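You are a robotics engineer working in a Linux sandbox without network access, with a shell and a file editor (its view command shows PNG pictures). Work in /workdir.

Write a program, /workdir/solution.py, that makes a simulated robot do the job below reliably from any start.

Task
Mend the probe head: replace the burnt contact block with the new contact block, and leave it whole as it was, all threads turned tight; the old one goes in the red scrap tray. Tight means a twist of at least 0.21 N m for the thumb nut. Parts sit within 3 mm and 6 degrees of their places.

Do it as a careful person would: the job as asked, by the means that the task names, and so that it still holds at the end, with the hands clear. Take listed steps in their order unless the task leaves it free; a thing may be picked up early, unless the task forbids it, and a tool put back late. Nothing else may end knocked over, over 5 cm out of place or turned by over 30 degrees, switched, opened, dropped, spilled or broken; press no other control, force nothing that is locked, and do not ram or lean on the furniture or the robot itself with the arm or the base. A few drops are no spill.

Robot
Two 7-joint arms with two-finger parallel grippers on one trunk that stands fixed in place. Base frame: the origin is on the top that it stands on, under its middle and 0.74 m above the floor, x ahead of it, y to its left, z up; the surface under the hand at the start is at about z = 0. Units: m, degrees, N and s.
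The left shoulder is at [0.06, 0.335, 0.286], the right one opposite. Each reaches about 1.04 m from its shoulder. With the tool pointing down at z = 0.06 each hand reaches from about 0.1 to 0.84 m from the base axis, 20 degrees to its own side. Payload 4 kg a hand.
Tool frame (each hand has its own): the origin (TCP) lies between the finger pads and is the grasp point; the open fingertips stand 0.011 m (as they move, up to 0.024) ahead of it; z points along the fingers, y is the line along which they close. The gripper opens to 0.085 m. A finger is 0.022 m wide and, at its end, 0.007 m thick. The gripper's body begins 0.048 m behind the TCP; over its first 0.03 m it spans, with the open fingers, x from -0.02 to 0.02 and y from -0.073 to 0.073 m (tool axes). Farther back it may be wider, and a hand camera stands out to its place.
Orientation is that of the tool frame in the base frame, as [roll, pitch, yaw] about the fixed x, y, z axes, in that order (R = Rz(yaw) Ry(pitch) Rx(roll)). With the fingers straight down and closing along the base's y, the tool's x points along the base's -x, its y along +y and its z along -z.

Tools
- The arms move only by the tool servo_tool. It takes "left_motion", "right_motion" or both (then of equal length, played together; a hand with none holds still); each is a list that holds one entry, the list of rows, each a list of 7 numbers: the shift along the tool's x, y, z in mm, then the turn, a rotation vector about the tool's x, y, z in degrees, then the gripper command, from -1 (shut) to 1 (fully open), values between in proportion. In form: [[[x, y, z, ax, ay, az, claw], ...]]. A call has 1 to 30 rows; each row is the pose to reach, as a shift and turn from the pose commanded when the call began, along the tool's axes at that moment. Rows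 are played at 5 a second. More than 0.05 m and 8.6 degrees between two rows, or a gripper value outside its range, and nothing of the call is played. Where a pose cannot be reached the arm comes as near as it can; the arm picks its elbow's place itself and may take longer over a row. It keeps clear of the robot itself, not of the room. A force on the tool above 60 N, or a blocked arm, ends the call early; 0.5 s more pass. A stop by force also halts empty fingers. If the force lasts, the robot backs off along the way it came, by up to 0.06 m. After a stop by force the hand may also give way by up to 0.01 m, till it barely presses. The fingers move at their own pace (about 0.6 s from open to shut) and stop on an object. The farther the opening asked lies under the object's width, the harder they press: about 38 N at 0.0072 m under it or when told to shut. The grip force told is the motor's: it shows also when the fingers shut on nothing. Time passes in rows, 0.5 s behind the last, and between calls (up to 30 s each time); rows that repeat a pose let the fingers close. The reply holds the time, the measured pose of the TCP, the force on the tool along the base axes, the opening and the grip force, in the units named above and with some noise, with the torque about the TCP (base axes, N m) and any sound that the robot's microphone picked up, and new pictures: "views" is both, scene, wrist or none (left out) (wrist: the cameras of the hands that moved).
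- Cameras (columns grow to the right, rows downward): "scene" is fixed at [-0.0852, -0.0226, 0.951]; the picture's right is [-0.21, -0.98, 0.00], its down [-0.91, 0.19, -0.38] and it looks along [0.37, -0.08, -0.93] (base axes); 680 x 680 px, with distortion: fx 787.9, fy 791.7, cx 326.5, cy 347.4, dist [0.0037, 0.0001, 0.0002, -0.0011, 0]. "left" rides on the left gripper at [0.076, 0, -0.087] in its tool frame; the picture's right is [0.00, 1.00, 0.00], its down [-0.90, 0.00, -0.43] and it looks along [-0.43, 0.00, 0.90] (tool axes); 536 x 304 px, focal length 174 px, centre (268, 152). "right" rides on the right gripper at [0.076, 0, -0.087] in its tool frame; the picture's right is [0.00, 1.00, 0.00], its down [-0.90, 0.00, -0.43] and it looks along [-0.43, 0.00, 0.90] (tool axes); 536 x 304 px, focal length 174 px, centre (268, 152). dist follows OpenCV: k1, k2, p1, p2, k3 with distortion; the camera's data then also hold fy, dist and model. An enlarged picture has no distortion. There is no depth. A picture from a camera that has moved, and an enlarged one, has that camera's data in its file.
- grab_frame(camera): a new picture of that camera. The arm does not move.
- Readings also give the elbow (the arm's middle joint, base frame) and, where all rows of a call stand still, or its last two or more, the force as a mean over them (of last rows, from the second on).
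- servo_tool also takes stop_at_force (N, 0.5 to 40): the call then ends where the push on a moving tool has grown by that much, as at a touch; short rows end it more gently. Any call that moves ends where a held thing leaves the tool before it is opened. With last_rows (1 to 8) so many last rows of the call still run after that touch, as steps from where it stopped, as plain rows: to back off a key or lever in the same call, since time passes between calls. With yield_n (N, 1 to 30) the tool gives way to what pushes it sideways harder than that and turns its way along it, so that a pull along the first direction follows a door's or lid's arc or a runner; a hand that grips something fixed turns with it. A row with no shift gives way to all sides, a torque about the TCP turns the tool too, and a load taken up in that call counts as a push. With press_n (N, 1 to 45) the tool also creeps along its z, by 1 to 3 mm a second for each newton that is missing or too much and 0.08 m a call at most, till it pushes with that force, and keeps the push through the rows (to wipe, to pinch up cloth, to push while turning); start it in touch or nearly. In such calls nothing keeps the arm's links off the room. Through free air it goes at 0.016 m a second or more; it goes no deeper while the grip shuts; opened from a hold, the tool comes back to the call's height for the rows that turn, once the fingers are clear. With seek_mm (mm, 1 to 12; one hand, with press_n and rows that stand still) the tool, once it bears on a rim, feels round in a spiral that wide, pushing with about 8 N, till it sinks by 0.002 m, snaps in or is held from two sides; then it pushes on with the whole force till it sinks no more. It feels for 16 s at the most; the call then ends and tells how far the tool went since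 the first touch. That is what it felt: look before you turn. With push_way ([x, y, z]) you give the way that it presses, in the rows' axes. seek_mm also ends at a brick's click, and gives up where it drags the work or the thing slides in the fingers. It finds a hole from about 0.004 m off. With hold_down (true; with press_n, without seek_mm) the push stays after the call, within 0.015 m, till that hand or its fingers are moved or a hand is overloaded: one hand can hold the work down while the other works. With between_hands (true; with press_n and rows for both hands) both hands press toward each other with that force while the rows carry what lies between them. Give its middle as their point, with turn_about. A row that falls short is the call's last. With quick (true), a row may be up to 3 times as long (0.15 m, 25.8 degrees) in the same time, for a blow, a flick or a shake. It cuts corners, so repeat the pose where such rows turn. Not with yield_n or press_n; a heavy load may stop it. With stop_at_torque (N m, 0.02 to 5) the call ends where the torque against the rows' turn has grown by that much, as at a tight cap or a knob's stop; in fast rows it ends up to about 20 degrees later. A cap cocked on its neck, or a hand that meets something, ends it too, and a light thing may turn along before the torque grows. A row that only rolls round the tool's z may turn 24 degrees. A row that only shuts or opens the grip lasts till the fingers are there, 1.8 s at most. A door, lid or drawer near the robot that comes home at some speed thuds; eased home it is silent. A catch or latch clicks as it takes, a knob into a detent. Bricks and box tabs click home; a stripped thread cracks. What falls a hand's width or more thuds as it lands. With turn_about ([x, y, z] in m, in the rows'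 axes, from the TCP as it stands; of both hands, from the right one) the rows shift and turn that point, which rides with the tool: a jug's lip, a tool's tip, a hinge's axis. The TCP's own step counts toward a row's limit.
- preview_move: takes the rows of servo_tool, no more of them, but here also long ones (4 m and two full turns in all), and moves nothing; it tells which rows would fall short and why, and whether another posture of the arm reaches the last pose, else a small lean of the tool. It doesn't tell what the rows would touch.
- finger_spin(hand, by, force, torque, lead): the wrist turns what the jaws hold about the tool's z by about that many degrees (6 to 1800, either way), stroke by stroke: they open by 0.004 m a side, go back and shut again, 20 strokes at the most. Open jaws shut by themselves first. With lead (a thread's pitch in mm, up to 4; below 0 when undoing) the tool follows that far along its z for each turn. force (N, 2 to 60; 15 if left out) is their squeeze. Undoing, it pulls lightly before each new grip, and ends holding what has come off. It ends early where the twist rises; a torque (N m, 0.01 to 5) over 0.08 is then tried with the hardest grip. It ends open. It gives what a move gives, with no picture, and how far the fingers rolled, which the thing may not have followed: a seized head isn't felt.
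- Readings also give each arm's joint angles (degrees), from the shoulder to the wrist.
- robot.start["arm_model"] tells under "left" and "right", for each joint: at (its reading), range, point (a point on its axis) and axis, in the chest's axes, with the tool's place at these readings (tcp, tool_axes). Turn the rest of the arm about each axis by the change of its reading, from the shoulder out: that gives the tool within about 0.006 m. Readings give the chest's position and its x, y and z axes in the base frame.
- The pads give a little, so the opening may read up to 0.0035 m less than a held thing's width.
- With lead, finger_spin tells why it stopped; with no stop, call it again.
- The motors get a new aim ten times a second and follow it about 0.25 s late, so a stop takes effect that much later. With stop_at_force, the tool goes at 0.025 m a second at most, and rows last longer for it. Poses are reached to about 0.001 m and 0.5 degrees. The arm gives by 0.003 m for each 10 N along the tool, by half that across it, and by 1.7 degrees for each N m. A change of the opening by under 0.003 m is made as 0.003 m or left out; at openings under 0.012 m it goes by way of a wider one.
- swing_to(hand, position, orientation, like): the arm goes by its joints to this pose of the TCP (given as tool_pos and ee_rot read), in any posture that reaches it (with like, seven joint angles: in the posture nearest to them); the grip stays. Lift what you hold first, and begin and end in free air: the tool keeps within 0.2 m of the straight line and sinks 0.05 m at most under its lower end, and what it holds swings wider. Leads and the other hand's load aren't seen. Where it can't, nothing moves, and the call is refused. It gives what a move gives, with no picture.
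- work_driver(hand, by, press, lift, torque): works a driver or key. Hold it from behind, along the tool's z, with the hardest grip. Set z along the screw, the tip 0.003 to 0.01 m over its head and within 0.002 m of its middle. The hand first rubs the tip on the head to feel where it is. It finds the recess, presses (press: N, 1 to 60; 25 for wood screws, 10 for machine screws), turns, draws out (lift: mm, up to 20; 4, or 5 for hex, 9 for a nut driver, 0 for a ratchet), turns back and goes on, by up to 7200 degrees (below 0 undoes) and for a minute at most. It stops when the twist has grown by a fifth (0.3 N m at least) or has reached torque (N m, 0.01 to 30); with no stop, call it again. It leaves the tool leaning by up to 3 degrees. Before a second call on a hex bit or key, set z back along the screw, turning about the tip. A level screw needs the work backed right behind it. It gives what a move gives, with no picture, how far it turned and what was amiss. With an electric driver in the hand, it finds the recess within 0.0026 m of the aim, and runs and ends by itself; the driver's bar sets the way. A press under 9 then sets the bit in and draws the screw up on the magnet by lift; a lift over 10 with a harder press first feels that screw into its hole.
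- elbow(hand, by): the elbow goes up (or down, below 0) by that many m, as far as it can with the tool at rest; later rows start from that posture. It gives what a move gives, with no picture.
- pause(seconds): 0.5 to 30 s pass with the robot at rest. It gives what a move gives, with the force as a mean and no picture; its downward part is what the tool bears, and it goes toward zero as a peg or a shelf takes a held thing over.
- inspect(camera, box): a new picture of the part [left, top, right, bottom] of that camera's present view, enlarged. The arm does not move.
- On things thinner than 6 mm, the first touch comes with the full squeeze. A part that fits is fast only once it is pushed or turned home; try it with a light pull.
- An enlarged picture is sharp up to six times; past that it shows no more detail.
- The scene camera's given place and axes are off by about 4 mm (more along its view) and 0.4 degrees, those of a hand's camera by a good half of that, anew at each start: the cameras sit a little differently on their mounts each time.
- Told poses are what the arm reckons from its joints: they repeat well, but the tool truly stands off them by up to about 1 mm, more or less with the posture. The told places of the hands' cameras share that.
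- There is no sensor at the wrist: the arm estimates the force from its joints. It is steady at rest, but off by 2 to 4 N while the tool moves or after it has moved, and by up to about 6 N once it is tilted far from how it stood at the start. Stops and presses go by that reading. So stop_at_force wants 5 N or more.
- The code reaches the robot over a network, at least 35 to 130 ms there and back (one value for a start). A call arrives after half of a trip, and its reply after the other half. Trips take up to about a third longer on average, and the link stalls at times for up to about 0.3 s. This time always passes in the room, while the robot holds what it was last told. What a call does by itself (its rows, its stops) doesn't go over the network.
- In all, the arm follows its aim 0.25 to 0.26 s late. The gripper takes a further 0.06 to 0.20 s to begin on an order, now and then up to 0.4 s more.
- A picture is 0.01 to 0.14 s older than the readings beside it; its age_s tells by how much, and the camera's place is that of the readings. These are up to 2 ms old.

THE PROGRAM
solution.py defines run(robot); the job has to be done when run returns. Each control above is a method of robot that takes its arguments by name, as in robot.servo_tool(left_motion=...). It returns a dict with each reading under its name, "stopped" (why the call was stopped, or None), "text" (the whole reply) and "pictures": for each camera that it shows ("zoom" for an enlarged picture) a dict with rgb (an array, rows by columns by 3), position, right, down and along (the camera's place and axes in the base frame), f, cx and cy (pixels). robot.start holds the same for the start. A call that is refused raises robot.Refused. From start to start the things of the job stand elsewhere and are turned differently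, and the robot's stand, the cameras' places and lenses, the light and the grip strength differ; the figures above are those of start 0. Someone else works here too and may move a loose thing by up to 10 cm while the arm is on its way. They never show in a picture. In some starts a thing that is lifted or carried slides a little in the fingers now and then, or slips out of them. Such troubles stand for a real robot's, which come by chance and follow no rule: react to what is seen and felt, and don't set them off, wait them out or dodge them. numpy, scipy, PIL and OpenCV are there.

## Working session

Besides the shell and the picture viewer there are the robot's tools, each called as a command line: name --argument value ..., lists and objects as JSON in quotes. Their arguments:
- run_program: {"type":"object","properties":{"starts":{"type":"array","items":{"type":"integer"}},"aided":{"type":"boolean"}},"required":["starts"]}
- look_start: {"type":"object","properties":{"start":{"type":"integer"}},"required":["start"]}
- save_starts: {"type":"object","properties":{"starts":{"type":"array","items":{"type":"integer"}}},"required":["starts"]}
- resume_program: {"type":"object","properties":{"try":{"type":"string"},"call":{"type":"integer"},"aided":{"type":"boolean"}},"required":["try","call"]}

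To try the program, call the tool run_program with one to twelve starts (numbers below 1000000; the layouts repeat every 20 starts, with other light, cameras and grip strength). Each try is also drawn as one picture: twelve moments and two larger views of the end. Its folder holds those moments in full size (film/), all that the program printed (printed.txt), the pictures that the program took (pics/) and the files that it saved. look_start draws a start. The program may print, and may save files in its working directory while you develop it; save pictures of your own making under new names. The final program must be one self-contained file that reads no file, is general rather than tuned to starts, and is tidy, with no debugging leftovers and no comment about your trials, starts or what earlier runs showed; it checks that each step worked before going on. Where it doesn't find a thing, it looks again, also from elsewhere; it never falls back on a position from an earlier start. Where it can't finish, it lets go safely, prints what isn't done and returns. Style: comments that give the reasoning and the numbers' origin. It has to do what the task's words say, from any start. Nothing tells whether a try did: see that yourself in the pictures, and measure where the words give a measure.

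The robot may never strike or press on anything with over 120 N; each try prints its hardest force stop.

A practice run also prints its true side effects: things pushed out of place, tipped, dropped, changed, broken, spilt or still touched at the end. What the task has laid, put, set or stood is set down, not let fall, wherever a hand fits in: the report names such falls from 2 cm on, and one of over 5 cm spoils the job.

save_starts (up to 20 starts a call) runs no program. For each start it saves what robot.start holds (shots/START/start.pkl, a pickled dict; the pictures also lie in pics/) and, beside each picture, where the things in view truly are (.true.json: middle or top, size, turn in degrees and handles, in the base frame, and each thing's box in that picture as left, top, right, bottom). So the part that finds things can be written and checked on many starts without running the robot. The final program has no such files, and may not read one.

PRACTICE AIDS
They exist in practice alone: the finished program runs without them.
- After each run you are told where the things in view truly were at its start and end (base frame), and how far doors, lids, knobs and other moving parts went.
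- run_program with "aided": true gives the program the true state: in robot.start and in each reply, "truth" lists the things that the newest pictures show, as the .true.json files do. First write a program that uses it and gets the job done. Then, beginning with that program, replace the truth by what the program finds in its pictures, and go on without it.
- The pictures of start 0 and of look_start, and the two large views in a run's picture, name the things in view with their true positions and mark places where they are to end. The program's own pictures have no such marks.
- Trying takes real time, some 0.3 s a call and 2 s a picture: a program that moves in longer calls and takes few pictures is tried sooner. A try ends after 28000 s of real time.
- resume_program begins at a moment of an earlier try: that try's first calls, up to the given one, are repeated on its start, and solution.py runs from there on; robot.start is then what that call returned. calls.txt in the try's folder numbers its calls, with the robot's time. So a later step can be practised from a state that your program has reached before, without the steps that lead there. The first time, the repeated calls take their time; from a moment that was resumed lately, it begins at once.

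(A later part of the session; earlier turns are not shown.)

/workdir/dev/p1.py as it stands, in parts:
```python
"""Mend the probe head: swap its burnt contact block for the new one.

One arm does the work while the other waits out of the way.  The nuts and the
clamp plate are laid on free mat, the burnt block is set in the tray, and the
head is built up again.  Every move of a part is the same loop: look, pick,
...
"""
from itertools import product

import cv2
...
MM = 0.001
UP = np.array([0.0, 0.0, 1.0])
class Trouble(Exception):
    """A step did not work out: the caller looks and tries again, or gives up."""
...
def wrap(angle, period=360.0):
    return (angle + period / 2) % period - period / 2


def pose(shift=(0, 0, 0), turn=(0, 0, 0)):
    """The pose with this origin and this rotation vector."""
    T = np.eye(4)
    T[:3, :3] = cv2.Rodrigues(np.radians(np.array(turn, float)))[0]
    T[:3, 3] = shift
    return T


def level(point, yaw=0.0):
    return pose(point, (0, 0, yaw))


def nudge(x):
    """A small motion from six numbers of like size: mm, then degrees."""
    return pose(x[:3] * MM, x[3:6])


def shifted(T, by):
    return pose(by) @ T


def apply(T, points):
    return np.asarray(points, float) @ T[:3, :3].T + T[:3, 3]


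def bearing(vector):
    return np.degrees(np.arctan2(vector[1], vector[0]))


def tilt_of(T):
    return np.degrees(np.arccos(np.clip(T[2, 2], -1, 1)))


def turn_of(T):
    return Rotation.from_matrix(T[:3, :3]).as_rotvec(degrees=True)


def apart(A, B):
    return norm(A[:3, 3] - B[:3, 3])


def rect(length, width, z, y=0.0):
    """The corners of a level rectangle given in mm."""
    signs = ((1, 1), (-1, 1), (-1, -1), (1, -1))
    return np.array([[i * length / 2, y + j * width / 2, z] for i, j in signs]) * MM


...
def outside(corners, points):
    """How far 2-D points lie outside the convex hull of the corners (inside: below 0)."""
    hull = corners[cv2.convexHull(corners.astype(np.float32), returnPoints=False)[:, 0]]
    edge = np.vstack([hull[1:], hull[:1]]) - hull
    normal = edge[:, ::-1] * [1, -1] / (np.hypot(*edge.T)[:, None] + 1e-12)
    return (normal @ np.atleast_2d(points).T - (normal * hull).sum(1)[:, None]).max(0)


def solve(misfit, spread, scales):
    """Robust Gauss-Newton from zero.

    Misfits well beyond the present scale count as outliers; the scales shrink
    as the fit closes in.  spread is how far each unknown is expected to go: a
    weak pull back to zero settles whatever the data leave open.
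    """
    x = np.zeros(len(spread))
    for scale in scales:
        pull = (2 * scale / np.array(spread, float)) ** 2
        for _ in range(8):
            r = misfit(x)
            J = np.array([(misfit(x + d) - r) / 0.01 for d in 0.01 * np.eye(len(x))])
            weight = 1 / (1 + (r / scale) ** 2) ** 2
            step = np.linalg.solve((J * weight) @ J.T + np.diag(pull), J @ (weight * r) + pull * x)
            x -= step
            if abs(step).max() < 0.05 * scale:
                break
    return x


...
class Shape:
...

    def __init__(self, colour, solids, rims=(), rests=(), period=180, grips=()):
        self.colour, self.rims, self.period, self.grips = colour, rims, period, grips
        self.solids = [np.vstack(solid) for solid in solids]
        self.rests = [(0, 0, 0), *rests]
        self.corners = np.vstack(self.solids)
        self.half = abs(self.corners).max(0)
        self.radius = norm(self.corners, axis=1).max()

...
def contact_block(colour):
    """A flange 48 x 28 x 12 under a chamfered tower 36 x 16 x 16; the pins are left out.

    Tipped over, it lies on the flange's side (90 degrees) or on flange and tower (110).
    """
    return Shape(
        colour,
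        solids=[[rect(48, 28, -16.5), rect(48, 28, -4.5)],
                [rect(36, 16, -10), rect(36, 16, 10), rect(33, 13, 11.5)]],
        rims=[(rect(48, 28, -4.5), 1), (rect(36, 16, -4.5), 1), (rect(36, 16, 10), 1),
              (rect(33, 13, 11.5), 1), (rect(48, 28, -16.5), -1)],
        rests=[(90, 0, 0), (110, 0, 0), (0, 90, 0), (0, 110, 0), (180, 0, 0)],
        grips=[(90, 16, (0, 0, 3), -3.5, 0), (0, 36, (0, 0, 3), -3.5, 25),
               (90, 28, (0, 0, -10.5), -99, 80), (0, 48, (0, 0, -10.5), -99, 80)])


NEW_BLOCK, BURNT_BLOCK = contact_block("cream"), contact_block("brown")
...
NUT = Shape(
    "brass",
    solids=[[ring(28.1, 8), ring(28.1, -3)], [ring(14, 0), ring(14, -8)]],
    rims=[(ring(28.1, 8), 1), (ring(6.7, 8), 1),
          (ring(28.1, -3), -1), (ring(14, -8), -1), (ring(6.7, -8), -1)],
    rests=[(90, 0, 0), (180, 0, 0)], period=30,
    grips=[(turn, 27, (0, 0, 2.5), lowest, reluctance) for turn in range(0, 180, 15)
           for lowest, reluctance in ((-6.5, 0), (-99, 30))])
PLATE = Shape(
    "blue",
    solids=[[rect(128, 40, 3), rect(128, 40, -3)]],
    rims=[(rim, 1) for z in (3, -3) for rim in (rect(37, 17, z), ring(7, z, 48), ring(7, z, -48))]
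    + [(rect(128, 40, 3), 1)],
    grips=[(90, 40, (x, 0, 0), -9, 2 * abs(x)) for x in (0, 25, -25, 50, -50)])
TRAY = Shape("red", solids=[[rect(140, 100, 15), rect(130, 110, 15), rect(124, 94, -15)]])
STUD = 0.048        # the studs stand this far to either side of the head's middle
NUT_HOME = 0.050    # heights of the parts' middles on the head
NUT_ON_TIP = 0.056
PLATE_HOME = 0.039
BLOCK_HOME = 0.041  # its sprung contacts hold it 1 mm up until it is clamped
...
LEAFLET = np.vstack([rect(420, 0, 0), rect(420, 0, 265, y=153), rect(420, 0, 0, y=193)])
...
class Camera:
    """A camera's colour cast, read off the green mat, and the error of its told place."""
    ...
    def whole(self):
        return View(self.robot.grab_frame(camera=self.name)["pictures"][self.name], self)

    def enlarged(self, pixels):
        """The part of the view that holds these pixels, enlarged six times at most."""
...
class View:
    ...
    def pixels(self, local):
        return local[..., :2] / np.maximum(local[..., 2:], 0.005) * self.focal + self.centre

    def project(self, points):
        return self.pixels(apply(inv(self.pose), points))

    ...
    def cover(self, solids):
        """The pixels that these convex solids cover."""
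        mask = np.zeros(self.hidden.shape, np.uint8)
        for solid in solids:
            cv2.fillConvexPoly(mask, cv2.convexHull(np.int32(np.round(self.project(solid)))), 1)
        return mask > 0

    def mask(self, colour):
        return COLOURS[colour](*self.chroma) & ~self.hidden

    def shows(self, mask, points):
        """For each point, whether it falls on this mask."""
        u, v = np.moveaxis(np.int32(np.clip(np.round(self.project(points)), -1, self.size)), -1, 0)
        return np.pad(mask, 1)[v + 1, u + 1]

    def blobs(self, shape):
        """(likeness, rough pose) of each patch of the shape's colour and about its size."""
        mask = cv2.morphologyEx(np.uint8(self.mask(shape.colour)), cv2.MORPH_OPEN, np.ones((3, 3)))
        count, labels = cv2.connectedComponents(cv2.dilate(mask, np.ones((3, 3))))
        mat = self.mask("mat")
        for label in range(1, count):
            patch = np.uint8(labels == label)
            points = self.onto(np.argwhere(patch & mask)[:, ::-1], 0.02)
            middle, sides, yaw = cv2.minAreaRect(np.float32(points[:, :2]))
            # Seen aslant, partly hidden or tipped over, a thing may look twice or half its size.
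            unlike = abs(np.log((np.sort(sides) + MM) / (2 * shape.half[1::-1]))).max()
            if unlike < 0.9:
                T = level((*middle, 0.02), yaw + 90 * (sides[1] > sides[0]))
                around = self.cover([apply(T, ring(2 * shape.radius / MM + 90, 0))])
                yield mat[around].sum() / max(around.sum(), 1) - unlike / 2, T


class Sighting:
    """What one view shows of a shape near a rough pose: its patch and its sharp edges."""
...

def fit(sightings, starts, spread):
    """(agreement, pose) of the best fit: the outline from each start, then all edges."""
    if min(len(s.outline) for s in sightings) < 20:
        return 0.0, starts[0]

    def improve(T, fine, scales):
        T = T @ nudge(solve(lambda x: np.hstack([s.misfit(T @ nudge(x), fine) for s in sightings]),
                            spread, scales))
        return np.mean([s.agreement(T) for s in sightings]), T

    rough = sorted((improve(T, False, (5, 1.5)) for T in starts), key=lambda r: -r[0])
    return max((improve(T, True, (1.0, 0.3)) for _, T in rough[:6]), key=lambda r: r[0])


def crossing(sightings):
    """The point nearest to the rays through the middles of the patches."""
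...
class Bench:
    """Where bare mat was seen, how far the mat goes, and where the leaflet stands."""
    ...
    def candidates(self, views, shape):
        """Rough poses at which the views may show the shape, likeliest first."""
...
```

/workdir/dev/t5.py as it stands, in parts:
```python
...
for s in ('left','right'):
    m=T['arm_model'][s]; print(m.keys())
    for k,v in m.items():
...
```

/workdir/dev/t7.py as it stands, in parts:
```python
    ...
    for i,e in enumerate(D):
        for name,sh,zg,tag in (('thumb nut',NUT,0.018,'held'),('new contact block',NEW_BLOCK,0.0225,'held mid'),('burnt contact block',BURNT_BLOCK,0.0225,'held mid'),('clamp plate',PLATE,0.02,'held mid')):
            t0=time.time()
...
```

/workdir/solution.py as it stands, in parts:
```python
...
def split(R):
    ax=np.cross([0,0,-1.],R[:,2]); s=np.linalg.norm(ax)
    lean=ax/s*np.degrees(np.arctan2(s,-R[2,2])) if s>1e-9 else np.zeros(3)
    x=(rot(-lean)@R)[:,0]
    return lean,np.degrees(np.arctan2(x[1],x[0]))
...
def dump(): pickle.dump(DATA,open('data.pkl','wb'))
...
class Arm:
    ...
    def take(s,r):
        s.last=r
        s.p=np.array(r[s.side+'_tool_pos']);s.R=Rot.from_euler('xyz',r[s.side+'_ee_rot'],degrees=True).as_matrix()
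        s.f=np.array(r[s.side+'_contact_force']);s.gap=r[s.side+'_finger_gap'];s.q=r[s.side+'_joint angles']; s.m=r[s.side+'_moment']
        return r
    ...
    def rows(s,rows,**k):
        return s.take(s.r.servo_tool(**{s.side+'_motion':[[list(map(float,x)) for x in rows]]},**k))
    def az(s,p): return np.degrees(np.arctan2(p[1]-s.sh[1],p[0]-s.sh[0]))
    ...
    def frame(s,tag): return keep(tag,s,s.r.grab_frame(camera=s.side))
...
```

View /tmp/b.png

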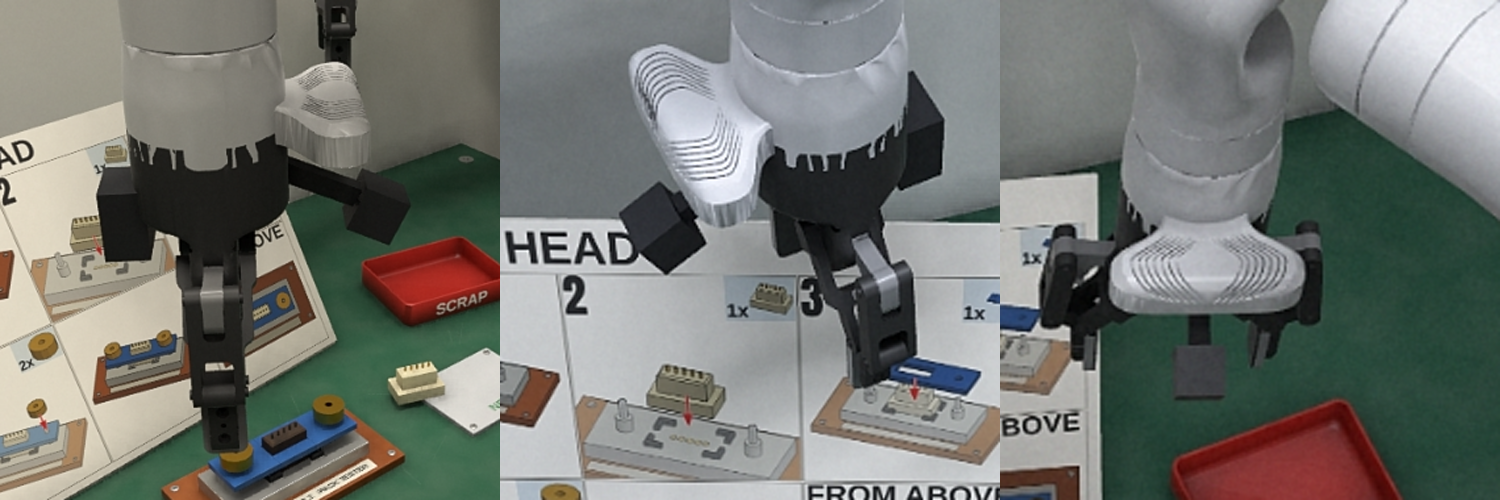

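```bash
cd /workdir/dev && cut -c1-420 ../runs/017_start0/printed.txt | head -24; cat e12.py | head -40
```

```text
parked t 9.1 p [ 0.3274 -0.4747  0.5419] rot [179.9, -0.2, -37.4] f [ 0.1 -0.6 -0.4] mz 0.02 gap 0.0853 0.1 q3,7 11.2 -7.9 []
[0.08, -0.3431, 0.706]
[ 0.16 -0.27  0.04] 0.19 {'stopped': None, 'text': "left hand would fall short: row 1 (row 1: the arm would meet the robot's body; short by 0.023 m and 0.0 degrees; no clear posture reaches the last pose from here; it does with the tool turned by [-19.0, 23.0, 0.0] degrees about the base axes)", 'left hand would fall short': "row 1 (row 1: the arm would meet the robot's body; short by 0.023 m and 0.0 degrees; no clea
[ 0.16 -0.27  0.13] 0.18 {'stopped': None, 'text': "left hand would fall short: row 1 (row 1: the arm would meet the robot's body; short by 0.022 m and 0.0 degrees; no clear posture reaches the last pose from here; it does with the tool turned by [-19.0, 23.0, 0.0] degrees about the base axes)", 'left hand would fall short': "row 1 (row 1: the arm would meet the robot's body; short by 0.022 m and 0.0 degrees; no clea
[ 0.16 -0.27  0.04] 0.19 {'stopped': None, 'text': "left hand would fall short: row 1 (row 1: the arm would meet the robot's body; short by 0.023 m and 1.0 degrees; no clear posture reaches the last pose from here; it does with the tool turned by [-29.0, 2.0, -7.0] degrees about the base axes)", 'left hand would fall short': "row 1 (row 1: the arm would meet the robot's body; short by 0.023 m and 1.0 degrees; no clea
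[ 0.53 -0.27  0.04] 0.19 {'stopped': None, 'text': 'left hand would fall short: row 1 (row 1: joint 4 at its end (1 is at the shoulder); short by 0.027 m and 0.0 degrees; no clear posture reaches the last pose from here; it does with the tool turned by [-12.0, -9.0, 0.0] degrees about the base axes)', 'left hand would fall short': 'row 1 (row 1: joint 4 at its end (1 is at the shoulder); short by 0.027 m and 0.0 degr
[0.07 0.   0.04] 0.2 {'stopped': None, 'text': "left hand would fall short: row 1 (row 1: the arm would meet the robot's body; short by 0.009 m and 3.0 degrees; no clear posture reaches the last pose from here; it does with the tool turned by [24.0, 18.0, 0.0] degrees about the base axes)", 'left hand would fall short': "row 1 (row 1: the arm would meet the robot's body; short by 0.009 m and 3.0 degrees; no clear pos
def run(robot):
    try: job(robot)
    finally: dump()
def job(robot):
    T=robot.start; t0=time.time()
    pl=truth(T,'clamp plate')[0]; c=np.array(pl['centre']); yaw=pl['yaw']
    u=rot([0,0,yaw])[:,0]; v=rot([0,0,yaw])[:,1]
    arms=[Arm(robot,'left'),Arm(robot,'right')]
    B=tt(T,'new contact block')[0]; TR=tt(T,'red scrap tray')[0]
    a,b=sorted(arms,key=lambda a:max(abs(np.linalg.norm(np.array(P[:2])-a.sh)-0.48) for P in (c+u*.05,c-u*.05,B,TR)))
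    keep('start',a,T)
    for x in arms: x.move([x.p[0],x.p[1],0.42]); x.frame('raised')
    az=30*np.sign(b.sh[1]); b.move([*(b.sh+0.3*rot([0,0,az])[:2,0]),0.55],down(az)); b.show('parked'); print(b.last[b.side+'_elbow']); b.frame('parked')
    keep('scene',a,robot.grab_frame(camera='scene'))
    a.move([c[0],c[1],0.38],down(a.az(c))); a.frame('high')
    N=[c-u*0.048+[0,0,.015],c+u*0.048+[0,0,.015]]
    for z,rels in ((0.2,(0,-120,120)),(0.1,(120,60,0,-60,-120))):
        for k,rel in enumerate(rels):
            for P in (N if k%2 else N[::-1]):
                a.move([P[0],P[1],z],down(a.az(c)+rel),hold=2); a.zoom(P,45,'nut'); a.zoom(c,150 if z<0.15 else 100,'head')
    def pv(p,R):
        t=time.time()
        r=robot.preview_move(**{a.side+'_motion':[[[*map(float,a.R.T@(np.array(p)-a.p)*1000),*map(float,Rot.from_matrix(a.R.T@R).as_rotvec(degrees=True)),1]]]})
        print(np.round(p,2),round(time.time()-t,2),{k:v for k,v in r.items() if k not in ('truth','pictures')})
    a.move([c[0],c[1],0.13],down(a.az(c)))
    y=a.az(B)+wrap(B[3]-a.az(B),180)
    pv([B[0],B[1],0.04],down(y)); pv([B[0],B[1],0.13],down(y)); pv([B[0],B[1],0.04],down(y,20)); pv([*(a.sh+rot([0,0,a.az(c)])[:2,0]*0.76),0.04],down(a.az(c))); pv([0.07,0,0.04],down(a.az(c)+90))
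    # side views
    for P,yy,tag in ((N[0],yaw+90,'side'),(N[1],yaw+90,'side')):
        a.move(np.array(P)-v*0.05+[0,0,0.08],down(yy+180 if abs(wrap(yy+180-a.az(P)))<150 else yy+180+30*np.sign(wrap(a.az(P)-yy-180))))
        yy=split(a.R)[1]
        a.move(np.array(P)+rot([0,0,yy])[:,0]*0.06+[0,0,0.02],down(yy,-60),step=0.01,stop_at_force=10); a.zoom(P,45,tag); a.zoom(c,45,tag); a.zoom(c,160,tag)
        a.move(a.p+[0,0,0.06],down(yy))
```

```bash
cd /workdir/dev && python - <<'E'
s=open('p1.py').read()
s=s.replace("from itertools import product\n","import re\nfrom collections import namedtuple\nfrom itertools import product\n")
s=s.replace('''grips=[(90, 16, (0, 0, 3), -3.5, 0), (0, 36, (0, 0, 3), -3.5, 25),
               (90, 28, (0, 0, -10.5), -99, 80), (0, 48, (0, 0, -10.5), -99, 80)])''','''grips=[(90, 16, (0, 0, 4), -3.5, 0), (0, 36, (0, 0, 4), -3.5, 25),
               (90, 28, (0, 0, -10.5), -99, 100), (0, 48, (0, 0, -10.5), -99, 100)])''')
s=s.replace('''    grips=[(turn, 27, (0, 0, 2.5), lowest, reluctance) for turn in range(0, 180, 15)
           for lowest, reluctance in ((-6.5, 0), (-99, 30))])''','''    grips=[(turn, 27, (0, 0, 2.5), -99, 0) for turn in range(0, 180, 15)])''')
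s=s.replace("(x, 0, 0), -9, 2 * abs(x))","(x, 0, 0), -99, 2 * abs(x))")
s=s.replace('''    def blobs(self, shape):
        """(likeness, rough pose) of each patch of the shape's colour and about its size."""''','''    def blobs(self, shape, z=0.02):
        """(likeness, rough pose at height z) of each patch of about the shape's colour and size."""''')
s=s.replace("[:, ::-1], 0.02)","[:, ::-1], z)").replace("T = level((*middle, 0.02), yaw","T = level((*middle, z), yaw")
s=s.replace('''def solve(misfit''','''def box(T, corners, margin=0.0):
    """An obstacle: the box around these corners, which are given in the frame T."""
    low, high = corners.min(0), corners.max(0)
    return inv(T @ pose((low + high) / 2)), (high - low) / 2 + margin


def clearance(boxes, points):
    """Each point's distance from the nearest box (inside one: below 0)."""
    beyond = np.array([abs(apply(into, points)) - half for into, half in boxes])
    return (norm(beyond.clip(0), axis=-1) + beyond.max(-1).clip(None, 0)).min(0)


def solve(misfit''')
open('p1.py','w').write(s)
E
cat > p2.py <<'E'


# ---------------------------------------------------------------- the arms

WIDE = 0.085    # the jaws' full opening
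TOUCH = 7       # N; the told force is off by up to 4 N in motion
STROKE = 240    # degrees; half of it to either side keeps the wrist well off its stops at 175
CLEAR = 0.07    # what is carried stays this high: the head, the tallest thing, reaches 0.058


class OutOfReach(Trouble):
    """This hand cannot see or get at a thing; the other one may."""


def down(point, yaw, tilt=0.0):
    """The tool pointing down, with its camera toward the bearing yaw and raised by tilt."""
    return level(point, yaw) @ pose(turn=(180, 0, 0)) @ pose(turn=(0, tilt, 0))


def fingertip(gap):
    """How far (mm) the tips stand ahead of the TCP: an arc through the told 11 and 24 mm."""
    return np.sqrt(57 ** 2 - (gap / MM / 2 - 6.3) ** 2) - 33


def finger_solids(gap):
    """What the pads and their links hide from the hand's camera, in the tool frame."""
    side, tip = gap / MM / 2, fingertip(gap)
    pad = [rect(23, 9, tip, side + 4), rect(23, 9, tip - 38, side + 4)]
    links = [rect(28, 12, tip - 20, side + 11), rect(40, 60, -60, side / 2 + 40)]
    return [np.vstack(solid) * [1, mirror, 1] for solid in (pad, links) for mirror in (1, -1)]


def hand_balls(gap):
    """The hand as balls (x, y, z, radius) in the tool frame."""
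    side, tip = gap / MM / 2, fingertip(gap)
    pad = [(x, side + 3.5, tip - z, 3.5) for x in (-7.5, 0, 7.5) for z in (3.5, 10.5, 17.5)]
    link = np.linspace((side + 10, tip - 30, 10), (side / 2 + 38, -62, 15), 5)
    finger = np.array(pad + [(x, *ball) for x in (-6, 6) for ball in link])
    body = [(0, 0, -95, 40), (0, 0, -130, 42)] + [(0, 0, z, 46) for z in range(-170, -330, -40)]
    fittings = [(81, 0, -96, 23), (60, 25, -165, 27), (60, -25, -165, 27), (-36, 0, -105, 24)]
    return np.vstack([finger, finger * [1, -1, 1, 1], body, fittings]) * MM


class Arm:
    """One arm's readings and motions.

    Its twist is the tool's yaw counted from the line shoulder-tool, which is
    about the angle of the last joint.
    """

    def __init__(self, robot, side):
        self.robot, self.side = robot, side
        self.camera = Camera(robot, side)
        model = robot.start["arm_model"][side]
        self.shoulder = np.add(robot.start["chest position"], model["point"][1])
        self.wrist_sense = np.sign(model["axis"][6][2])
        self.read(robot.start)
        self.aim, self.claw = self.pose, 1.0

    def read(self, reply):
        def told(key):
            return reply[f"{self.side}_{key}"]

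        turn = Rotation.from_euler("xyz", told("ee_rot"), degrees=True).as_rotvec(degrees=True)
        self.pose = pose(told("tool_pos"), turn)
        self.gap, self.joints = told("finger_gap"), told("joint angles")
        self.lift, self.torque = told("contact_force")[2], told("moment")[2]

    def azimuth(self, point):
        return bearing(point - self.shoulder)

    def twist(self, T):
        return wrap(bearing((T[0, 0] - T[1, 1], T[1, 0] + T[0, 1])) - self.azimuth(T[:3, 3]))

    def down(self, point, twist=0.0, tilt=0.0):
        return down(point, self.azimuth(point) + twist, tilt)

    def spans(self, T):
        """A quick test of reach: the wrist, 0.31 behind the TCP, gets 0.243 to 0.725 out."""
        reach = norm(apply(T, (0, 0, -0.31)) - self.shoulder)
        return 0.26 < reach < 0.71 and abs(self.twist(T)) < 140

    def way(self, targets, step=0.03):
        """Poses a row apart through the targets, never twisting through the wrist's stops."""
        joint = self.wrist_sense * self.joints[6]
        twist = joint + wrap(self.twist(self.aim) - joint)
        limit, states = max(150, abs(twist) + 5), []
        for T in (self.aim, *targets):
            twist += wrap(self.twist(T) - twist)
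            twist = wrap(twist) if abs(twist) > limit else twist
            yaw = self.azimuth(T[:3, 3]) + twist
            states.append(np.r_[T[:3, 3], yaw, turn_of(T @ inv(down((0, 0, 0), yaw)))])
        rows = []
        for a, b in zip(states, states[1:]):
            turn = abs(b[3] - a[3]) + norm(b[4:] - a[4:])  # a row may turn by 8.6 degrees
            count = int(np.ceil(max(norm(b[:3] - a[:3]) / step, turn / 8.4) - 1e-6))
            rows += list(np.linspace(a, b, count + 1)[1:])
        return [pose(s[:3], s[4:]) @ down((0, 0, 0), s[3]) for s in rows + states[-1:]]

    def motion(self, poses, claw):
        rows, last = [], np.zeros(3)
        for T in poses:
            step = inv(self.aim) @ T
            turn = turn_of(step)
            last = turn * (1 - 360 / norm(turn)) if norm(turn - last) > 180 else turn
            rows.append(np.r_[step[:3, 3] / MM, last, claw].tolist())
        return {f"{self.side}_motion": [rows]}

    def can_reach(self, route, last, gap):
        """Whether the arm gets to the route's end, and on to the last pose, clear of the robot."""
        poses = self.way(route)
        poses = poses[::-(len(poses) // 12 + 1)][::-1] + [last]
        text = self.robot.preview_move(**self.motion(poses, 2 * gap / WIDE - 1))["text"]
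        return all(int(row) < len(poses) - 1 for row in re.findall(r"row (\d+)", text))

    def play(self, targets, step=0.03, **stops):
        """Move through the targets; returns why the arm stopped early, if it did."""
        poses = self.way(targets, step)
        for first in range(0, len(poses), 30):
            rows = poses[first:first + 30]
            reply = self.robot.servo_tool(**self.motion(rows, self.claw), **stops)
            self.read(reply)
            self.aim = self.pose if reply["stopped"] else rows[-1]
            if reply["stopped"]:
                return reply["stopped"]
        return None

    def go(self, *targets, step=0.03):
        """Move through free air and make sure of arriving."""
        for _ in range(2):
            stopped = self.play(targets, step)
            if stopped:
                raise Trouble(stopped)
            miss = inv(self.aim) @ self.pose
            if norm(miss[:3, 3]) < 0.002 and norm(turn_of(miss)) < 1.5:
                # About half of a miss recurs, so the next move makes up for that half.
                self.aim = self.aim @ pose(miss[:3, 3] / 2, turn_of(miss) / 2)
                return
            self.aim, targets = self.pose, targets[-1:]
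        raise Trouble(f"the {self.side} hand fell short")

    def rise(self, z):
        if self.aim[2, 3] < z:
            self.go(shifted(self.aim, (z - self.aim[2, 3]) * UP))

    def raise_elbow(self):
        if abs(self.joints[2]) > 30:  # the upper arm's roll is 0 with the elbow on top
            self.read(self.robot.elbow(hand=self.side, by=0.3))

    def jaws(self, gap):
        claw = min(2 * gap / WIDE - 1, 1.0)
        if claw != self.claw:
            self.claw = claw
            self.play([])

    def look(self, points=None):
        """A picture, enlarged to these points if there are any, with the fingers masked."""
        view = self.camera.whole() if points is None else self.camera.enlarged(
            self.camera.first.pixels(apply(inv(self.pose @ self.mount), points)))
        view.hidden = view.cover([apply(self.pose, solid) for solid in finger_solids(self.gap)])
        return view


# ---------------------------------------------------------------- finding and handling parts

# hold: the part's pose in the tool frame.  tilt: the tool's, when it lays the part down.
# square: the grip is straight and central, so the part can be put in place with it.
Grasp = namedtuple("Grasp", "hold width tilt square")


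class Part:
    def __init__(self, name, shape):
        self.name, self.shape = name, shape
        self.pose = None    # where it was last seen or let go
        self.home = None    # its place on the head
        self.fell = False   # whether it last left the fingers by falling


class Handler:
    """Finds the parts, and picks up, carries and sets down one at a time."""

    def __init__(self, robot):
        self.hand, self.other = Arm(robot, "left"), Arm(robot, "right")
        self.scene = Camera(robot, "scene")
        self.nuts = [Part("first thumb nut", NUT), Part("second thumb nut", NUT)]
        self.plate, self.tray = Part("clamp plate", PLATE), Part("scrap tray", TRAY)
        self.burnt, self.new = Part("burnt block", BURNT_BLOCK), Part("new block", NEW_BLOCK)
        self.parts = [*self.nuts, self.plate, self.burnt, self.new]
        self.head = self.grasp = None
        self.missed = []    # tool poses at which a pick came to nothing
        views = [self.scene.first, self.hand.camera.first, self.other.camera.first]
        self.bench = Bench(views)
        for part in (self.plate, self.new, self.tray):
            part.pose = next(iter(self.bench.candidates(views, part.shape)), None)
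        # The leaflet's place is known to about 0.01 m.
        card = self.bench.leaflet @ pose(turn=(60, 0, 0))
        self.leaflet = [box(card, rect(420, 306, 0, y=153), 0.012),
                        box(self.bench.leaflet, LEAFLET[4:], 0.012)]

    # -------- getting about

    def obstacles(self, but=None):
        boxes = [box(pose((0, 0, -2)), np.zeros((1, 3)), 2), *self.leaflet]  # first, the bench
        if self.head is not None:  # board, base, pocket and studs
            for length, width, z, x in ((188, 124, 8, 0), (138, 56, 24, 0), (56, 36, 28, 0),
                                        (8, 8, 51, STUD), (8, 8, 51, -STUD)):
                corners = np.vstack([rect(length, width, 0), rect(length, width, z)])
                boxes.append(box(self.head @ pose((x, 0, 0)), corners))
        if self.tray.pose is not None:
            for yaw, length, y in ((0, 140, 50), (180, 140, 50), (90, 110, 65), (270, 110, 65)):
                wall = np.vstack([rect(length, 10, -15, y), rect(length, 10, 15, y)])
                boxes.append(box(self.tray.pose @ level((0, 0, 0), yaw), wall))
        return boxes + [box(part.pose, solid) for part in self.parts for solid in part.shape.solids
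                        if part is not but and part.pose is not None]

    @staticmethod
    def room(boxes, T, gap):
        """The least distance between the boxes and the hand at T."""
        balls = hand_balls(gap)
        return (clearance(boxes, apply(T, balls[:, :3])) - balls[:, 3]).min()

    def crowding(self, points):
        """By how much a hand at these points lacks room to turn; its camera sweeps 0.105 m."""
        flat = points[..., :2]
        inside = -outside(self.bench.border, flat.reshape(-1, 2)).reshape(flat.shape[:-1])
        spare = [clearance(self.leaflet, points + 0.09 * UP) - 0.115,
                 inside - 0.13,                                         # walls may stand there
                 norm(flat, axis=-1) - 0.16,                            # the trunk
                 norm(flat - self.other.shoulder[:2], axis=-1) - 0.18,
                 norm(flat - self.hand.shoulder[:2], axis=-1) - 0.3,    # its own reach
                 0.68 - norm(flat - self.hand.shoulder[:2], axis=-1)]
        return -np.clip(spare, None, 0).sum(0)

    def route(self, target):
        """Up, across and down to the target, by the best bend round what stands tall."""
        z = max(self.hand.aim[2, 3], target[2, 3])
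        up, over = (shifted(T, (z - T[2, 3]) * UP) for T in (self.hand.aim, target))
        a, b = up[:3, 3], over[:3, 3]
        bends = (a + b) / 2 + np.mgrid[-10:11, -10:11, 0:1].reshape(3, -1).T * 0.03
        # Each centimetre of room that is lacking adds the way's length once more.
        cost = sum(norm(bends - end, axis=1) ** 1.01
                   * (1 + 100 * self.crowding(np.linspace(end, bends, 12)).mean(0))
                   for end in (a, b))
        turning = self.hand.way([up, over], step=9)
        bend = turning[(len(turning) - 1) // 2].copy()
        bend[:3, 3] = bends[cost.argmin()]
        return [up, bend, over, target]

    def travel(self, target):
        self.hand.go(*self.route(target))
        self.hand.raise_elbow()

    def feasible(self, first, last, gap, boxes, margin):
        """Whether the hand can travel to the first pose and go straight on to the last."""
        between = [shifted(first, by) for by in np.linspace(0, last[:3, 3] - first[:3, 3], 8)]
        return (self.hand.spans(first) and self.hand.spans(last)
                and all(self.room(boxes, T, gap) > margin for T in reversed(between))
                and self.hand.can_reach(self.route(first), last, gap))

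    def change_hands(self):
        """Park the working hand, above the leaflet's height, where the other arm need not go."""
        spots = self.bench.cells[::4, ::4].reshape(-1, 3) + 0.45 * UP
        places = [part.pose[:2, 3] for part in (*self.parts, self.tray) if part.pose is not None]
        swept = np.linspace(self.other.shoulder[:2], [*places, self.other.pose[:2, 3]], 12)
        distance = norm(spots[:, None, :2] - swept.reshape(-1, 2), axis=2).min(1)
        out = spots - self.hand.shoulder
        cost = (5 * self.crowding(spots) - distance.clip(0, 0.4) + 0.1 * norm(out, axis=1)
                + (out[:, 0] < 0.1) + (norm(out, axis=1) > 0.55))
        self.hand.jaws(WIDE)
        self.hand.rise(0.2)
        self.travel(self.hand.down(spots[cost.argmin()]))
        self.hand, self.other = self.other, self.hand

    # -------- looking

    def close_up(self, part, rough, slack):
        """A Sighting of the part from where the hand is."""
        margin = np.array(list(product((-slack, slack), repeat=3))) / 2
        view = self.hand.look((apply(rough, part.shape.corners)[:, None] + margin).reshape(-1, 3))
        return Sighting(self.without_twin(view, part), part.shape, rough, slack)

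    def without_twin(self, view, part):
        """Mask the other nut, so that it is not taken for this one."""
        view.hidden |= view.cover([apply(twin.pose, 1.3 * NUT.corners) for twin in self.nuts
                                   if part.shape is NUT and twin is not part
                                   and twin.pose is not None])
        return view

    def measure(self, part, rough, spread):
        """(pose, view) from one close-up, where the part is known but for this spread."""
        sighting = self.close_up(part, rough, 0.015)
        starts = [rough @ level((0, 0, 0), yaw) for yaw in (0, 10, -10)]
        agreement, T = fit([sighting], starts, spread)
        if agreement < 0.4:
            raise Trouble(f"the {part.name} does not show where it should be")
        return T, sighting.view

    def still_there(self, part):
        sighting = self.close_up(part, part.pose, 0.025)
        return len(sighting.outline) > 20 and np.mean(sighting.misfit(part.pose, False) < 5) > 0.9

    def viewpoints(self, point, shape, twist):
        """Two tool poses side by side that see the point from nearly overhead."""
        boxes = self.obstacles()
        for higher, back, turn in product((0, 0.07), (0.03, 0.09, -0.03), (0, 50, -50, 110, -110)):
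            T = self.hand.down(np.r_[point[:2], 0.095 + shape.radius + higher], twist + turn)
            pair = [T @ pose((-back, y, 0)) for y in (-0.04, 0.04)]
            if self.feasible(*pair, WIDE, boxes, 0.01):
                return pair
        return []

    def examine(self, part, guess, twist):
        """(agreement, pose) of the part near the guess, lying any way up, from two viewpoints."""
        sightings = []
        for viewpoint in self.viewpoints(guess[:3, 3], part.shape, twist):
            self.travel(viewpoint)
            blobs = self.without_twin(self.hand.look(), part).blobs(part.shape, guess[2, 3])
            near = sorted((T for _, T in blobs if apart(T, guess) < 0.045),
                          key=lambda T: apart(T, guess))
            if not near:
                break
            sightings.append(self.close_up(part, near[0], 0.025))
        if sum(len(s.outline) > 20 for s in sightings) < 2:
            return 0.0, None
        starts = [level(crossing(sightings), yaw) @ pose(turn=rest)
                  for rest in part.shape.rests for yaw in range(0, 360, 30)]
        agreement, T = fit(sightings, starts, (10, 10, 10, 20, 20, 30))
        # Fits are good to 1 mm and 3 degrees: what is that near to level, or to the mat, is so.
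        if tilt_of(T) < 4:
            T = level(T[:3, 3], bearing(T[:, 0]))
        foot = part.shape.foot(T)
        if abs(foot) < 0.0025:
            T = shifted(T, -foot * UP)
        return agreement * (-0.008 < foot < 0.065), T

    def guesses(self, part):
        """Rough poses for the part: where it was, what shows from here, then from all about."""
        last = self.hand.pose if part.pose is None else part.pose
        tried = [] if part.pose is None else [part.pose]
        yield from list(tried)
        posts = [self.hand.down(apply(level(self.hand.shoulder * [1, 1, 0], azimuth), (r, 0, 0.24)))
                 for r in (0.36, 0.56) for azimuth in range(-75, 76, 30)]
        posts = [T for T in posts if self.crowding(T[:3, 3]) == 0]
        for post in [None, *sorted(posts, key=lambda T: apart(T, last))]:
            if post is not None:
                if not self.feasible(post, post, WIDE, self.obstacles(), 0.02):
                    continue
                self.travel(post)
            views = [self.without_twin(v, part) for v in (self.hand.look(), self.scene.whole())]
            for T in self.bench.candidates(views, part.shape)[:3]:
                if all(norm((T - old)[:2, 3]) > 0.03 for old in tried):
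                    tried.append(T)
                    yield T

    def identify(self, part, guess):
        """The part's pose if it is near the guess; a doubtful look is repeated from elsewhere."""
        best, found = 0.0, None
        for twist in (0, 100, -100):
            agreement, T = self.examine(part, guess, twist)
            if agreement > best:
                best, found = agreement, T
            if not 0.35 < best < 0.7:
                break
        return found if best > 0.55 else None

    def locate(self, part):
        for guess in self.guesses(part):
            found = self.identify(part, guess)
            if found is not None:
                part.pose = found
                return
        raise OutOfReach(f"the {part.name} is nowhere to be seen")

    # -------- picking up and setting down

    def grasps(self, part):
        """(cost, Grasp) for each way to take the part as it lies.

        The tool can lay a part down at tilts from -30 (the camera nears the mat) to 60
        (the wrist does).  So picking at one tilt and laying at another turns the part
        by up to 90 degrees; lean is what it then still lacks to stand upright.  From
        15 degrees it settles by itself, from 90 it takes another turn.
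        """
        for (turn, width, middle, lowest, reluctance), side in product(part.shape.grips, (90, -90)):
            straight = level(np.multiply(middle, MM), turn + side) @ pose(turn=(0, 180, 0))
            slope = abs((part.pose @ straight)[2, 1])
            for lean, tilt in product((0, 15, -15, 90, -90, 180), range(-30, 61, 15)):
                pitched = straight @ pose(turn=(0, lean + tilt, 0))
                slant = 180 - tilt_of(part.pose @ pitched)
                if slope > 0.6 or slant > 63:
                    continue
                # The tips pass the middle of the gripped faces by depth, off centre by aside.
                for depth, aside in product((8.5, 5.5, 2.5), (0, 6, -6)):
                    tips = pitched @ pose((aside * MM, 0, depth * MM))
                    pad = apply(tips, np.vstack([rect(22, 0, 0), rect(22, 0, -30)]))
                    hold = inv(tips @ pose((0, 0, -fingertip(width * MM) * MM)))
                    laid = down((0, 0, 0), 0, tilt) @ hold
                    if (pad[:, 2].min() < lowest * MM
                            or apply(laid, pad)[:, 2].min() < part.shape.foot(laid)):
                        continue
                    T = part.pose @ inv(hold)
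                    square = lean == tilt == aside == 0 and reluctance < 100
                    misses = sum(apart(T, old) < 0.015 and abs(T[:3, 1] @ old[:3, 1]) > 0.9
                                 for old in self.missed)
                    cost = (reluctance + 60 * (not square) + 2 * abs(lean) + 0.3 * abs(tilt)
                            + 0.5 * slant + 50 * slope - 5 * depth + abs(aside) + 20 * misses
                            + 0.1 * abs(self.hand.twist(T)))
                    yield cost, Grasp(hold, width * MM, tilt, square)

    def plan_pick(self, part):
        """(grasp, tool pose above it, tool pose at it, opening) for the best feasible grasp."""
        boxes = self.obstacles(but=part)
        options = [(cost + extra, grasp, grasp.width + spare) for cost, grasp in self.grasps(part)
                   for spare, extra in ((0.018, 0), (0.008, 20))]
        for _, grasp, gap in sorted(options, key=lambda option: option[0]):
            T = part.pose @ inv(grasp.hold)
            back = UP - T[2, 1] * T[:3, 1]  # upward, but along the pads
            above = shifted(T, back * max(0.035, 0.1 - T[2, 3]) / back[2])
            if self.room(boxes, T, grasp.width) > -0.0005 and self.feasible(above, T, gap, boxes, 0):
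                return grasp, above, T, gap
        raise OutOfReach(f"the {self.hand.side} hand cannot get at the {part.name}")

    def close_on(self, part, T, width):
        """Go down to T by feel, shut the jaws and check what they hold."""
        if self.hand.play([T], 0.005, stop_at_force=TOUCH + 2):
            if apart(self.hand.pose, T) > 0.005:
                self.missed.append(T)
                raise Trouble(f"the fingers met something above the {part.name}")
            self.hand.play([shifted(self.hand.aim, 0.0015 * UP)])  # a low ledge: grip just above
        self.hand.jaws(0)
        if abs(self.hand.gap - width) > 0.0045:  # the pads give by up to 0.0035
            self.missed.append(T)
            self.hand.jaws(max(self.hand.gap, width) + 0.008)
            raise Trouble(f"the jaws missed the {part.name}")

    def pick(self, part):
        grasp, above, T, gap = self.plan_pick(part)
        self.hand.jaws(gap)
        self.travel(above)
        if not self.still_there(part):
            raise Trouble(f"the {part.name} has been moved")
        self.close_on(part, T, grasp.width)
        self.grasp = grasp

    def carried(self, part, T):
        """The tool pose over T at which the held part clears everything on the mat."""
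        return shifted(T, (CLEAR - part.shape.foot(T @ self.grasp.hold)) * UP)

    def holding(self):
        return self.grasp is not None and self.hand.gap > 0.004

    def check_hold(self, part):
        if abs(self.hand.gap - self.grasp.width) > 0.0045:
            raise Trouble(f"the {part.name} has slipped")

    def lift(self, part):
        self.hand.go(self.carried(part, self.hand.aim), step=0.008)
        self.check_hold(part)

    def touch_down(self, part, T):
        """Lower the held part till it bears on something; how far above T that is."""
        touched = self.hand.play([shifted(T, -0.008 * UP)], 0.002, stop_at_force=TOUCH)
        self.check_hold(part)
        if not touched and self.hand.lift < TOUCH:
            raise Trouble(f"there is nothing under the {part.name}")
        return self.hand.pose[2, 3] - T[2, 3]

    def let_go(self, part):
        part.pose, part.fell = self.hand.pose @ self.grasp.hold, False
        self.grasp = None
        self.hand.jaws(self.hand.gap + 0.012)
        self.hand.rise(0.1)

    def set_down(self, part, T):
        """From above T, set the held part on what is there; it may have slid by 0.015 m."""
        self.hand.play([shifted(T, 0.018 * UP)], 0.005, stop_at_force=TOUCH)
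        if self.touch_down(part, T) > 0.015:
            raise Trouble(f"something lies where the {part.name} was to go")
        self.let_go(part)

    def lay_down(self, part):
        """Lay the held part on the nearest roomy patch of bare mat, as upright as it goes."""
        views, cells = (self.hand.look(), self.scene.whole()), self.bench.cells
        bare = np.any([view.shows(view.mask("mat"), cells) for view in views], axis=0)
        free = ndimage.distance_transform_edt(ndimage.binary_closing(bare)) * Bench.CELL
        tilt, boxes = self.grasp.tilt, self.obstacles(but=part)
        # A tilted hand needs more mat, and reaches best when it lies across the arm.
        need = part.shape.radius + (0.025 if self.grasp.square else 0.07)
        twists = (0, 60, -60) if self.grasp.square else (90, -90, 0)
        beyond_other = abs(norm(cells[..., :2] - self.other.shoulder[:2], axis=-1) - 0.48) - 0.17
        cost = (norm(cells[..., :2] - self.hand.pose[:2, 3], axis=-1) + 20 * (need - free).clip(0)
                + 10 * self.crowding(cells) + 3 * beyond_other.clip(0))
        for _ in range(12):
            spot = cells.reshape(-1, 3)[cost.argmin()]
            for twist in twists:
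                T = self.hand.down(spot, twist, tilt)
                laid = T @ self.grasp.hold
                T = shifted(T, spot - (*laid[:2, 3], part.shape.foot(laid)))
                if self.feasible(self.carried(part, T), T, self.hand.gap + 0.012, boxes, -MM):
                    self.travel(self.carried(part, T))
                    self.set_down(part, T)
                    return
            cost[norm(cells - spot, axis=-1) < 0.04] = np.inf
        raise Trouble(f"there is no room to lay the {part.name} down")

    def free_hand(self, part):
        """After a trouble: lay down what is still held, or note about where it fell."""
        for _ in range(3):
            if self.holding():
                self.grasp = self.grasp._replace(width=self.hand.gap)
                try:
                    self.lift(part)
                    self.lay_down(part)
                except Trouble as trouble:
                    print(f"  {trouble}")
        if self.holding():  # no better place was found: straight down, by touch
            self.hand.play([shifted(self.hand.aim, -self.hand.aim[2, 3] * UP)], 0.003,
                           stop_at_force=TOUCH)
            self.let_go(part)
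        if self.grasp is not None:
            part.pose, part.fell = level((*self.hand.pose[:2, 3], 0.02)), True
            self.grasp = None
        if self.hand.claw == -1:
            self.hand.jaws(self.hand.gap + 0.012)
        self.hand.rise(0.1)


# ---------------------------------------------------------------- the job

NUT_GRASP = Grasp(pose((0, 0, 0.018), (180, 0, 0)), 0.027, 0, True)  # pads on the whole disc
LEAD = MM / 360     # the studs' thread: 1 mm a turn


class Job(Handler):
    def __init__(self, robot):
        super().__init__(robot)

        def strain(arm):  # an arm works best about 0.48 m out; the head counts most
            return max([abs(norm(part.pose[:2, 3] - arm.shoulder[:2]) - 0.48) + extra
                        for part, extra in ((self.plate, 0.08), (self.new, 0), (self.tray, 0))
                        if part.pose is not None], default=0)

        self.other, self.hand = sorted((self.hand, self.other), key=strain)
        self.main = self.other

    def steps(self):
        first, second = self.nuts
        return [("find the probe head", self.find_head),
                ("find the new block", lambda: self.find(self.new)),
                ("take off the first thumb nut", lambda: self.lay_aside(first)),
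                ("take off the second thumb nut", lambda: self.lay_aside(second)),
                ("take off the clamp plate", lambda: self.lay_aside(self.plate)),
                ("put the burnt block in the tray", self.scrap),
                ("fit the new block", lambda: self.mount(self.new)),
                ("fit the clamp plate", lambda: self.mount(self.plate)),
                ("screw on the first thumb nut", lambda: self.mount(first)),
                ("screw on the second thumb nut", lambda: self.mount(second)),
                ("turn both nuts tight", self.tighten),
                ("check the result", self.check)]

    def use_main(self):
        if self.hand is not self.main:
            self.change_hands()

    # -------- the head

    def find_head(self):
        """The head is the blue plate with two nuts on it, at the studs' distance and height."""
        for arm in (self.hand, self.other):
            arm.rise(0.42)  # they may start just above the leaflet
        self.use_main()
        for guess in self.guesses(self.plate):
            guess = level((*guess[:2, 3], NUT_HOME), bearing(guess[:, 0]))
            a, b = (self.identify(nut, guess @ pose((x, 0, 0)))
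                    for nut, x in zip(self.nuts, (-STUD, STUD)))
            if a is not None and b is not None and abs(apart(a, b) - 2 * STUD) < 0.006:
                self.place_head(level((a + b)[:3, 3] * [0.5, 0.5, 0], bearing((b - a)[:, 3])))
                self.calibrate()
                return
        raise Trouble("the probe head is nowhere to be seen")

    def place_head(self, head):
        self.head = head
        homes = [(-STUD, NUT_HOME), (STUD, NUT_HOME), (0, PLATE_HOME), (0, BLOCK_HOME)]
        for part, (x, z) in zip(self.parts, homes):
            part.pose = part.home = head @ pose((x, 0, z))
        self.new.home = self.burnt.home

    def calibrate(self):
        """Tell the head's place from the camera's mounting error, which turns with the wrist."""
        seen = []
        for x, z, twist in ((0, 0.2, 0), (0, 0.11, 120), (STUD, 0.1, 60), (-STUD, 0.1, 20),
                            (STUD, 0.1, -20), (-STUD, 0.1, -60), (0, 0.11, -120)):
            self.travel(self.hand.down(apply(self.head, (x, 0, z)), twist) @ pose((-0.015, 0, 0)))
            for nut in self.nuts:
                sighting = self.close_up(nut, nut.home, 0.02)
                agreement, T = fit([sighting], [nut.home, nut.home @ level((0, 0, 0), 15)],
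                                   (10, 10, 10, 0.1, 0.1, 30))
                if agreement > 0.75:  # the middle of its top face is what a view fixes best
                    top = (0, 0, NUT.half[2])
                    seen.append((sighting.view.pose, apply(inv(self.head) @ nut.home, top),
                                 apply(inv(sighting.view.pose) @ T, top)))
        if len(seen) < 6:
            raise Trouble("the nuts do not show clearly enough to measure the head")

        def head(x):
            return self.head @ level((x[0] * MM, x[1] * MM, 0), x[2])

        def misfit(x):  # a view tells the direction about three times as well as the distance
            rows = []
            for camera, point, found in seen:
                due = apply(inv(camera @ nudge(x[3:])) @ head(x), point)
                rows += [*(due[:2] - found[:2] * due[2] / found[2]), 0.3 * (due[2] - found[2])]
            return np.array(rows) / MM

        x = solve(misfit, (10, 10, 10, 3, 3, 3, 0.4, 0.4, 0.4), (5, 1.5, 0.5))
        if np.median(abs(misfit(x))) > 0.5:
            raise Trouble("the views of the head do not agree")
        self.hand.camera.error = nudge(x[3:])
        self.place_head(head(x))

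    def stud_under(self, nut):
        """The home of the stud that the nut sits on, if it does."""
        for home in (twin.home for twin in self.nuts):
            if norm((nut.pose - home)[:2, 3]) < 0.003 and tilt_of(nut.pose) < 12:
                return home
        return None

    # -------- the threads

    def grip_nut(self, nut, twist):
        """Wind the open hand back, see how high the nut stands on its stud, and grip it."""
        def at_nut():
            return self.hand.down(np.r_[nut.home[:2, 3], nut.pose[2, 3] + 0.018], twist)

        self.hand.jaws(0.04)
        if apart(self.hand.pose, at_nut()) > 0.015:
            self.travel(shifted(at_nut(), 0.03 * UP))
        else:
            self.hand.go(at_nut())
        rough = level((*nut.home[:2, 3], nut.pose[2, 3]))
        nut.pose, _ = self.measure(nut, rough, (0.5, 0.5, 5, 0.3, 0.3, 30))
        self.close_on(nut, at_nut(), NUT_GRASP.width)

    def turn_nut(self, nut, by, **stops):
        """Turn the gripped nut about its stud, following the thread; above 0 undoes it."""
        start = inv(nut.home) @ self.hand.aim
        angles = np.linspace(0, by, int(np.ceil(abs(by) / 8.3)) + 1)[1:]
        return self.hand.play([nut.home @ level((0, 0, a * LEAD), a) @ start for a in angles],
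                              **stops)

    def comes_away(self):
        """Try a pull of 3 mm: on a nut that holds, the arm gives instead, with 10 N."""
        before, aim = self.hand.pose[2, 3], self.hand.aim
        self.hand.play([shifted(aim, 0.003 * UP)], 0.0015)
        if self.hand.pose[2, 3] - before > 0.002 and self.hand.lift > -4:
            return True
        self.hand.play([aim])
        return False

    def unscrew(self, nut):
        for _ in range(18):  # the thread is 6.5 turns long: ten strokes
            self.grip_nut(nut, -STROKE / 2)
            self.turn_nut(nut, STROKE)
            if nut.pose[2, 3] > NUT_ON_TIP - 0.003 and self.comes_away():
                self.grasp = NUT_GRASP
                return
        raise Trouble(f"the {nut.name} does not come off")

    def screw_on(self, nut):
        """Start the held nut on its thread, and run it down till the last turn or so."""
        for _ in range(3):
            self.seat(nut, 0.004, 0.0025, STROKE / 2)
            self.turn_nut(nut, -STROKE, stop_at_torque=0.4)
            self.check_hold(nut)
            if not self.comes_away():
                break
            self.lift(nut)
        else:
            raise Trouble(f"the {nut.name} does not take the thread")
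        nut.pose, self.grasp = self.hand.pose @ self.grasp.hold, None
        for _ in range(12):
            self.grip_nut(nut, STROKE / 2)
            self.turn_nut(nut, -STROKE, stop_at_torque=0.4)
            if nut.pose[2, 3] - STROKE * LEAD < NUT_HOME + 0.0013:
                self.free_hand(nut)
                return
        raise Trouble(f"the {nut.name} does not run down")

    def try_twist(self, nut):
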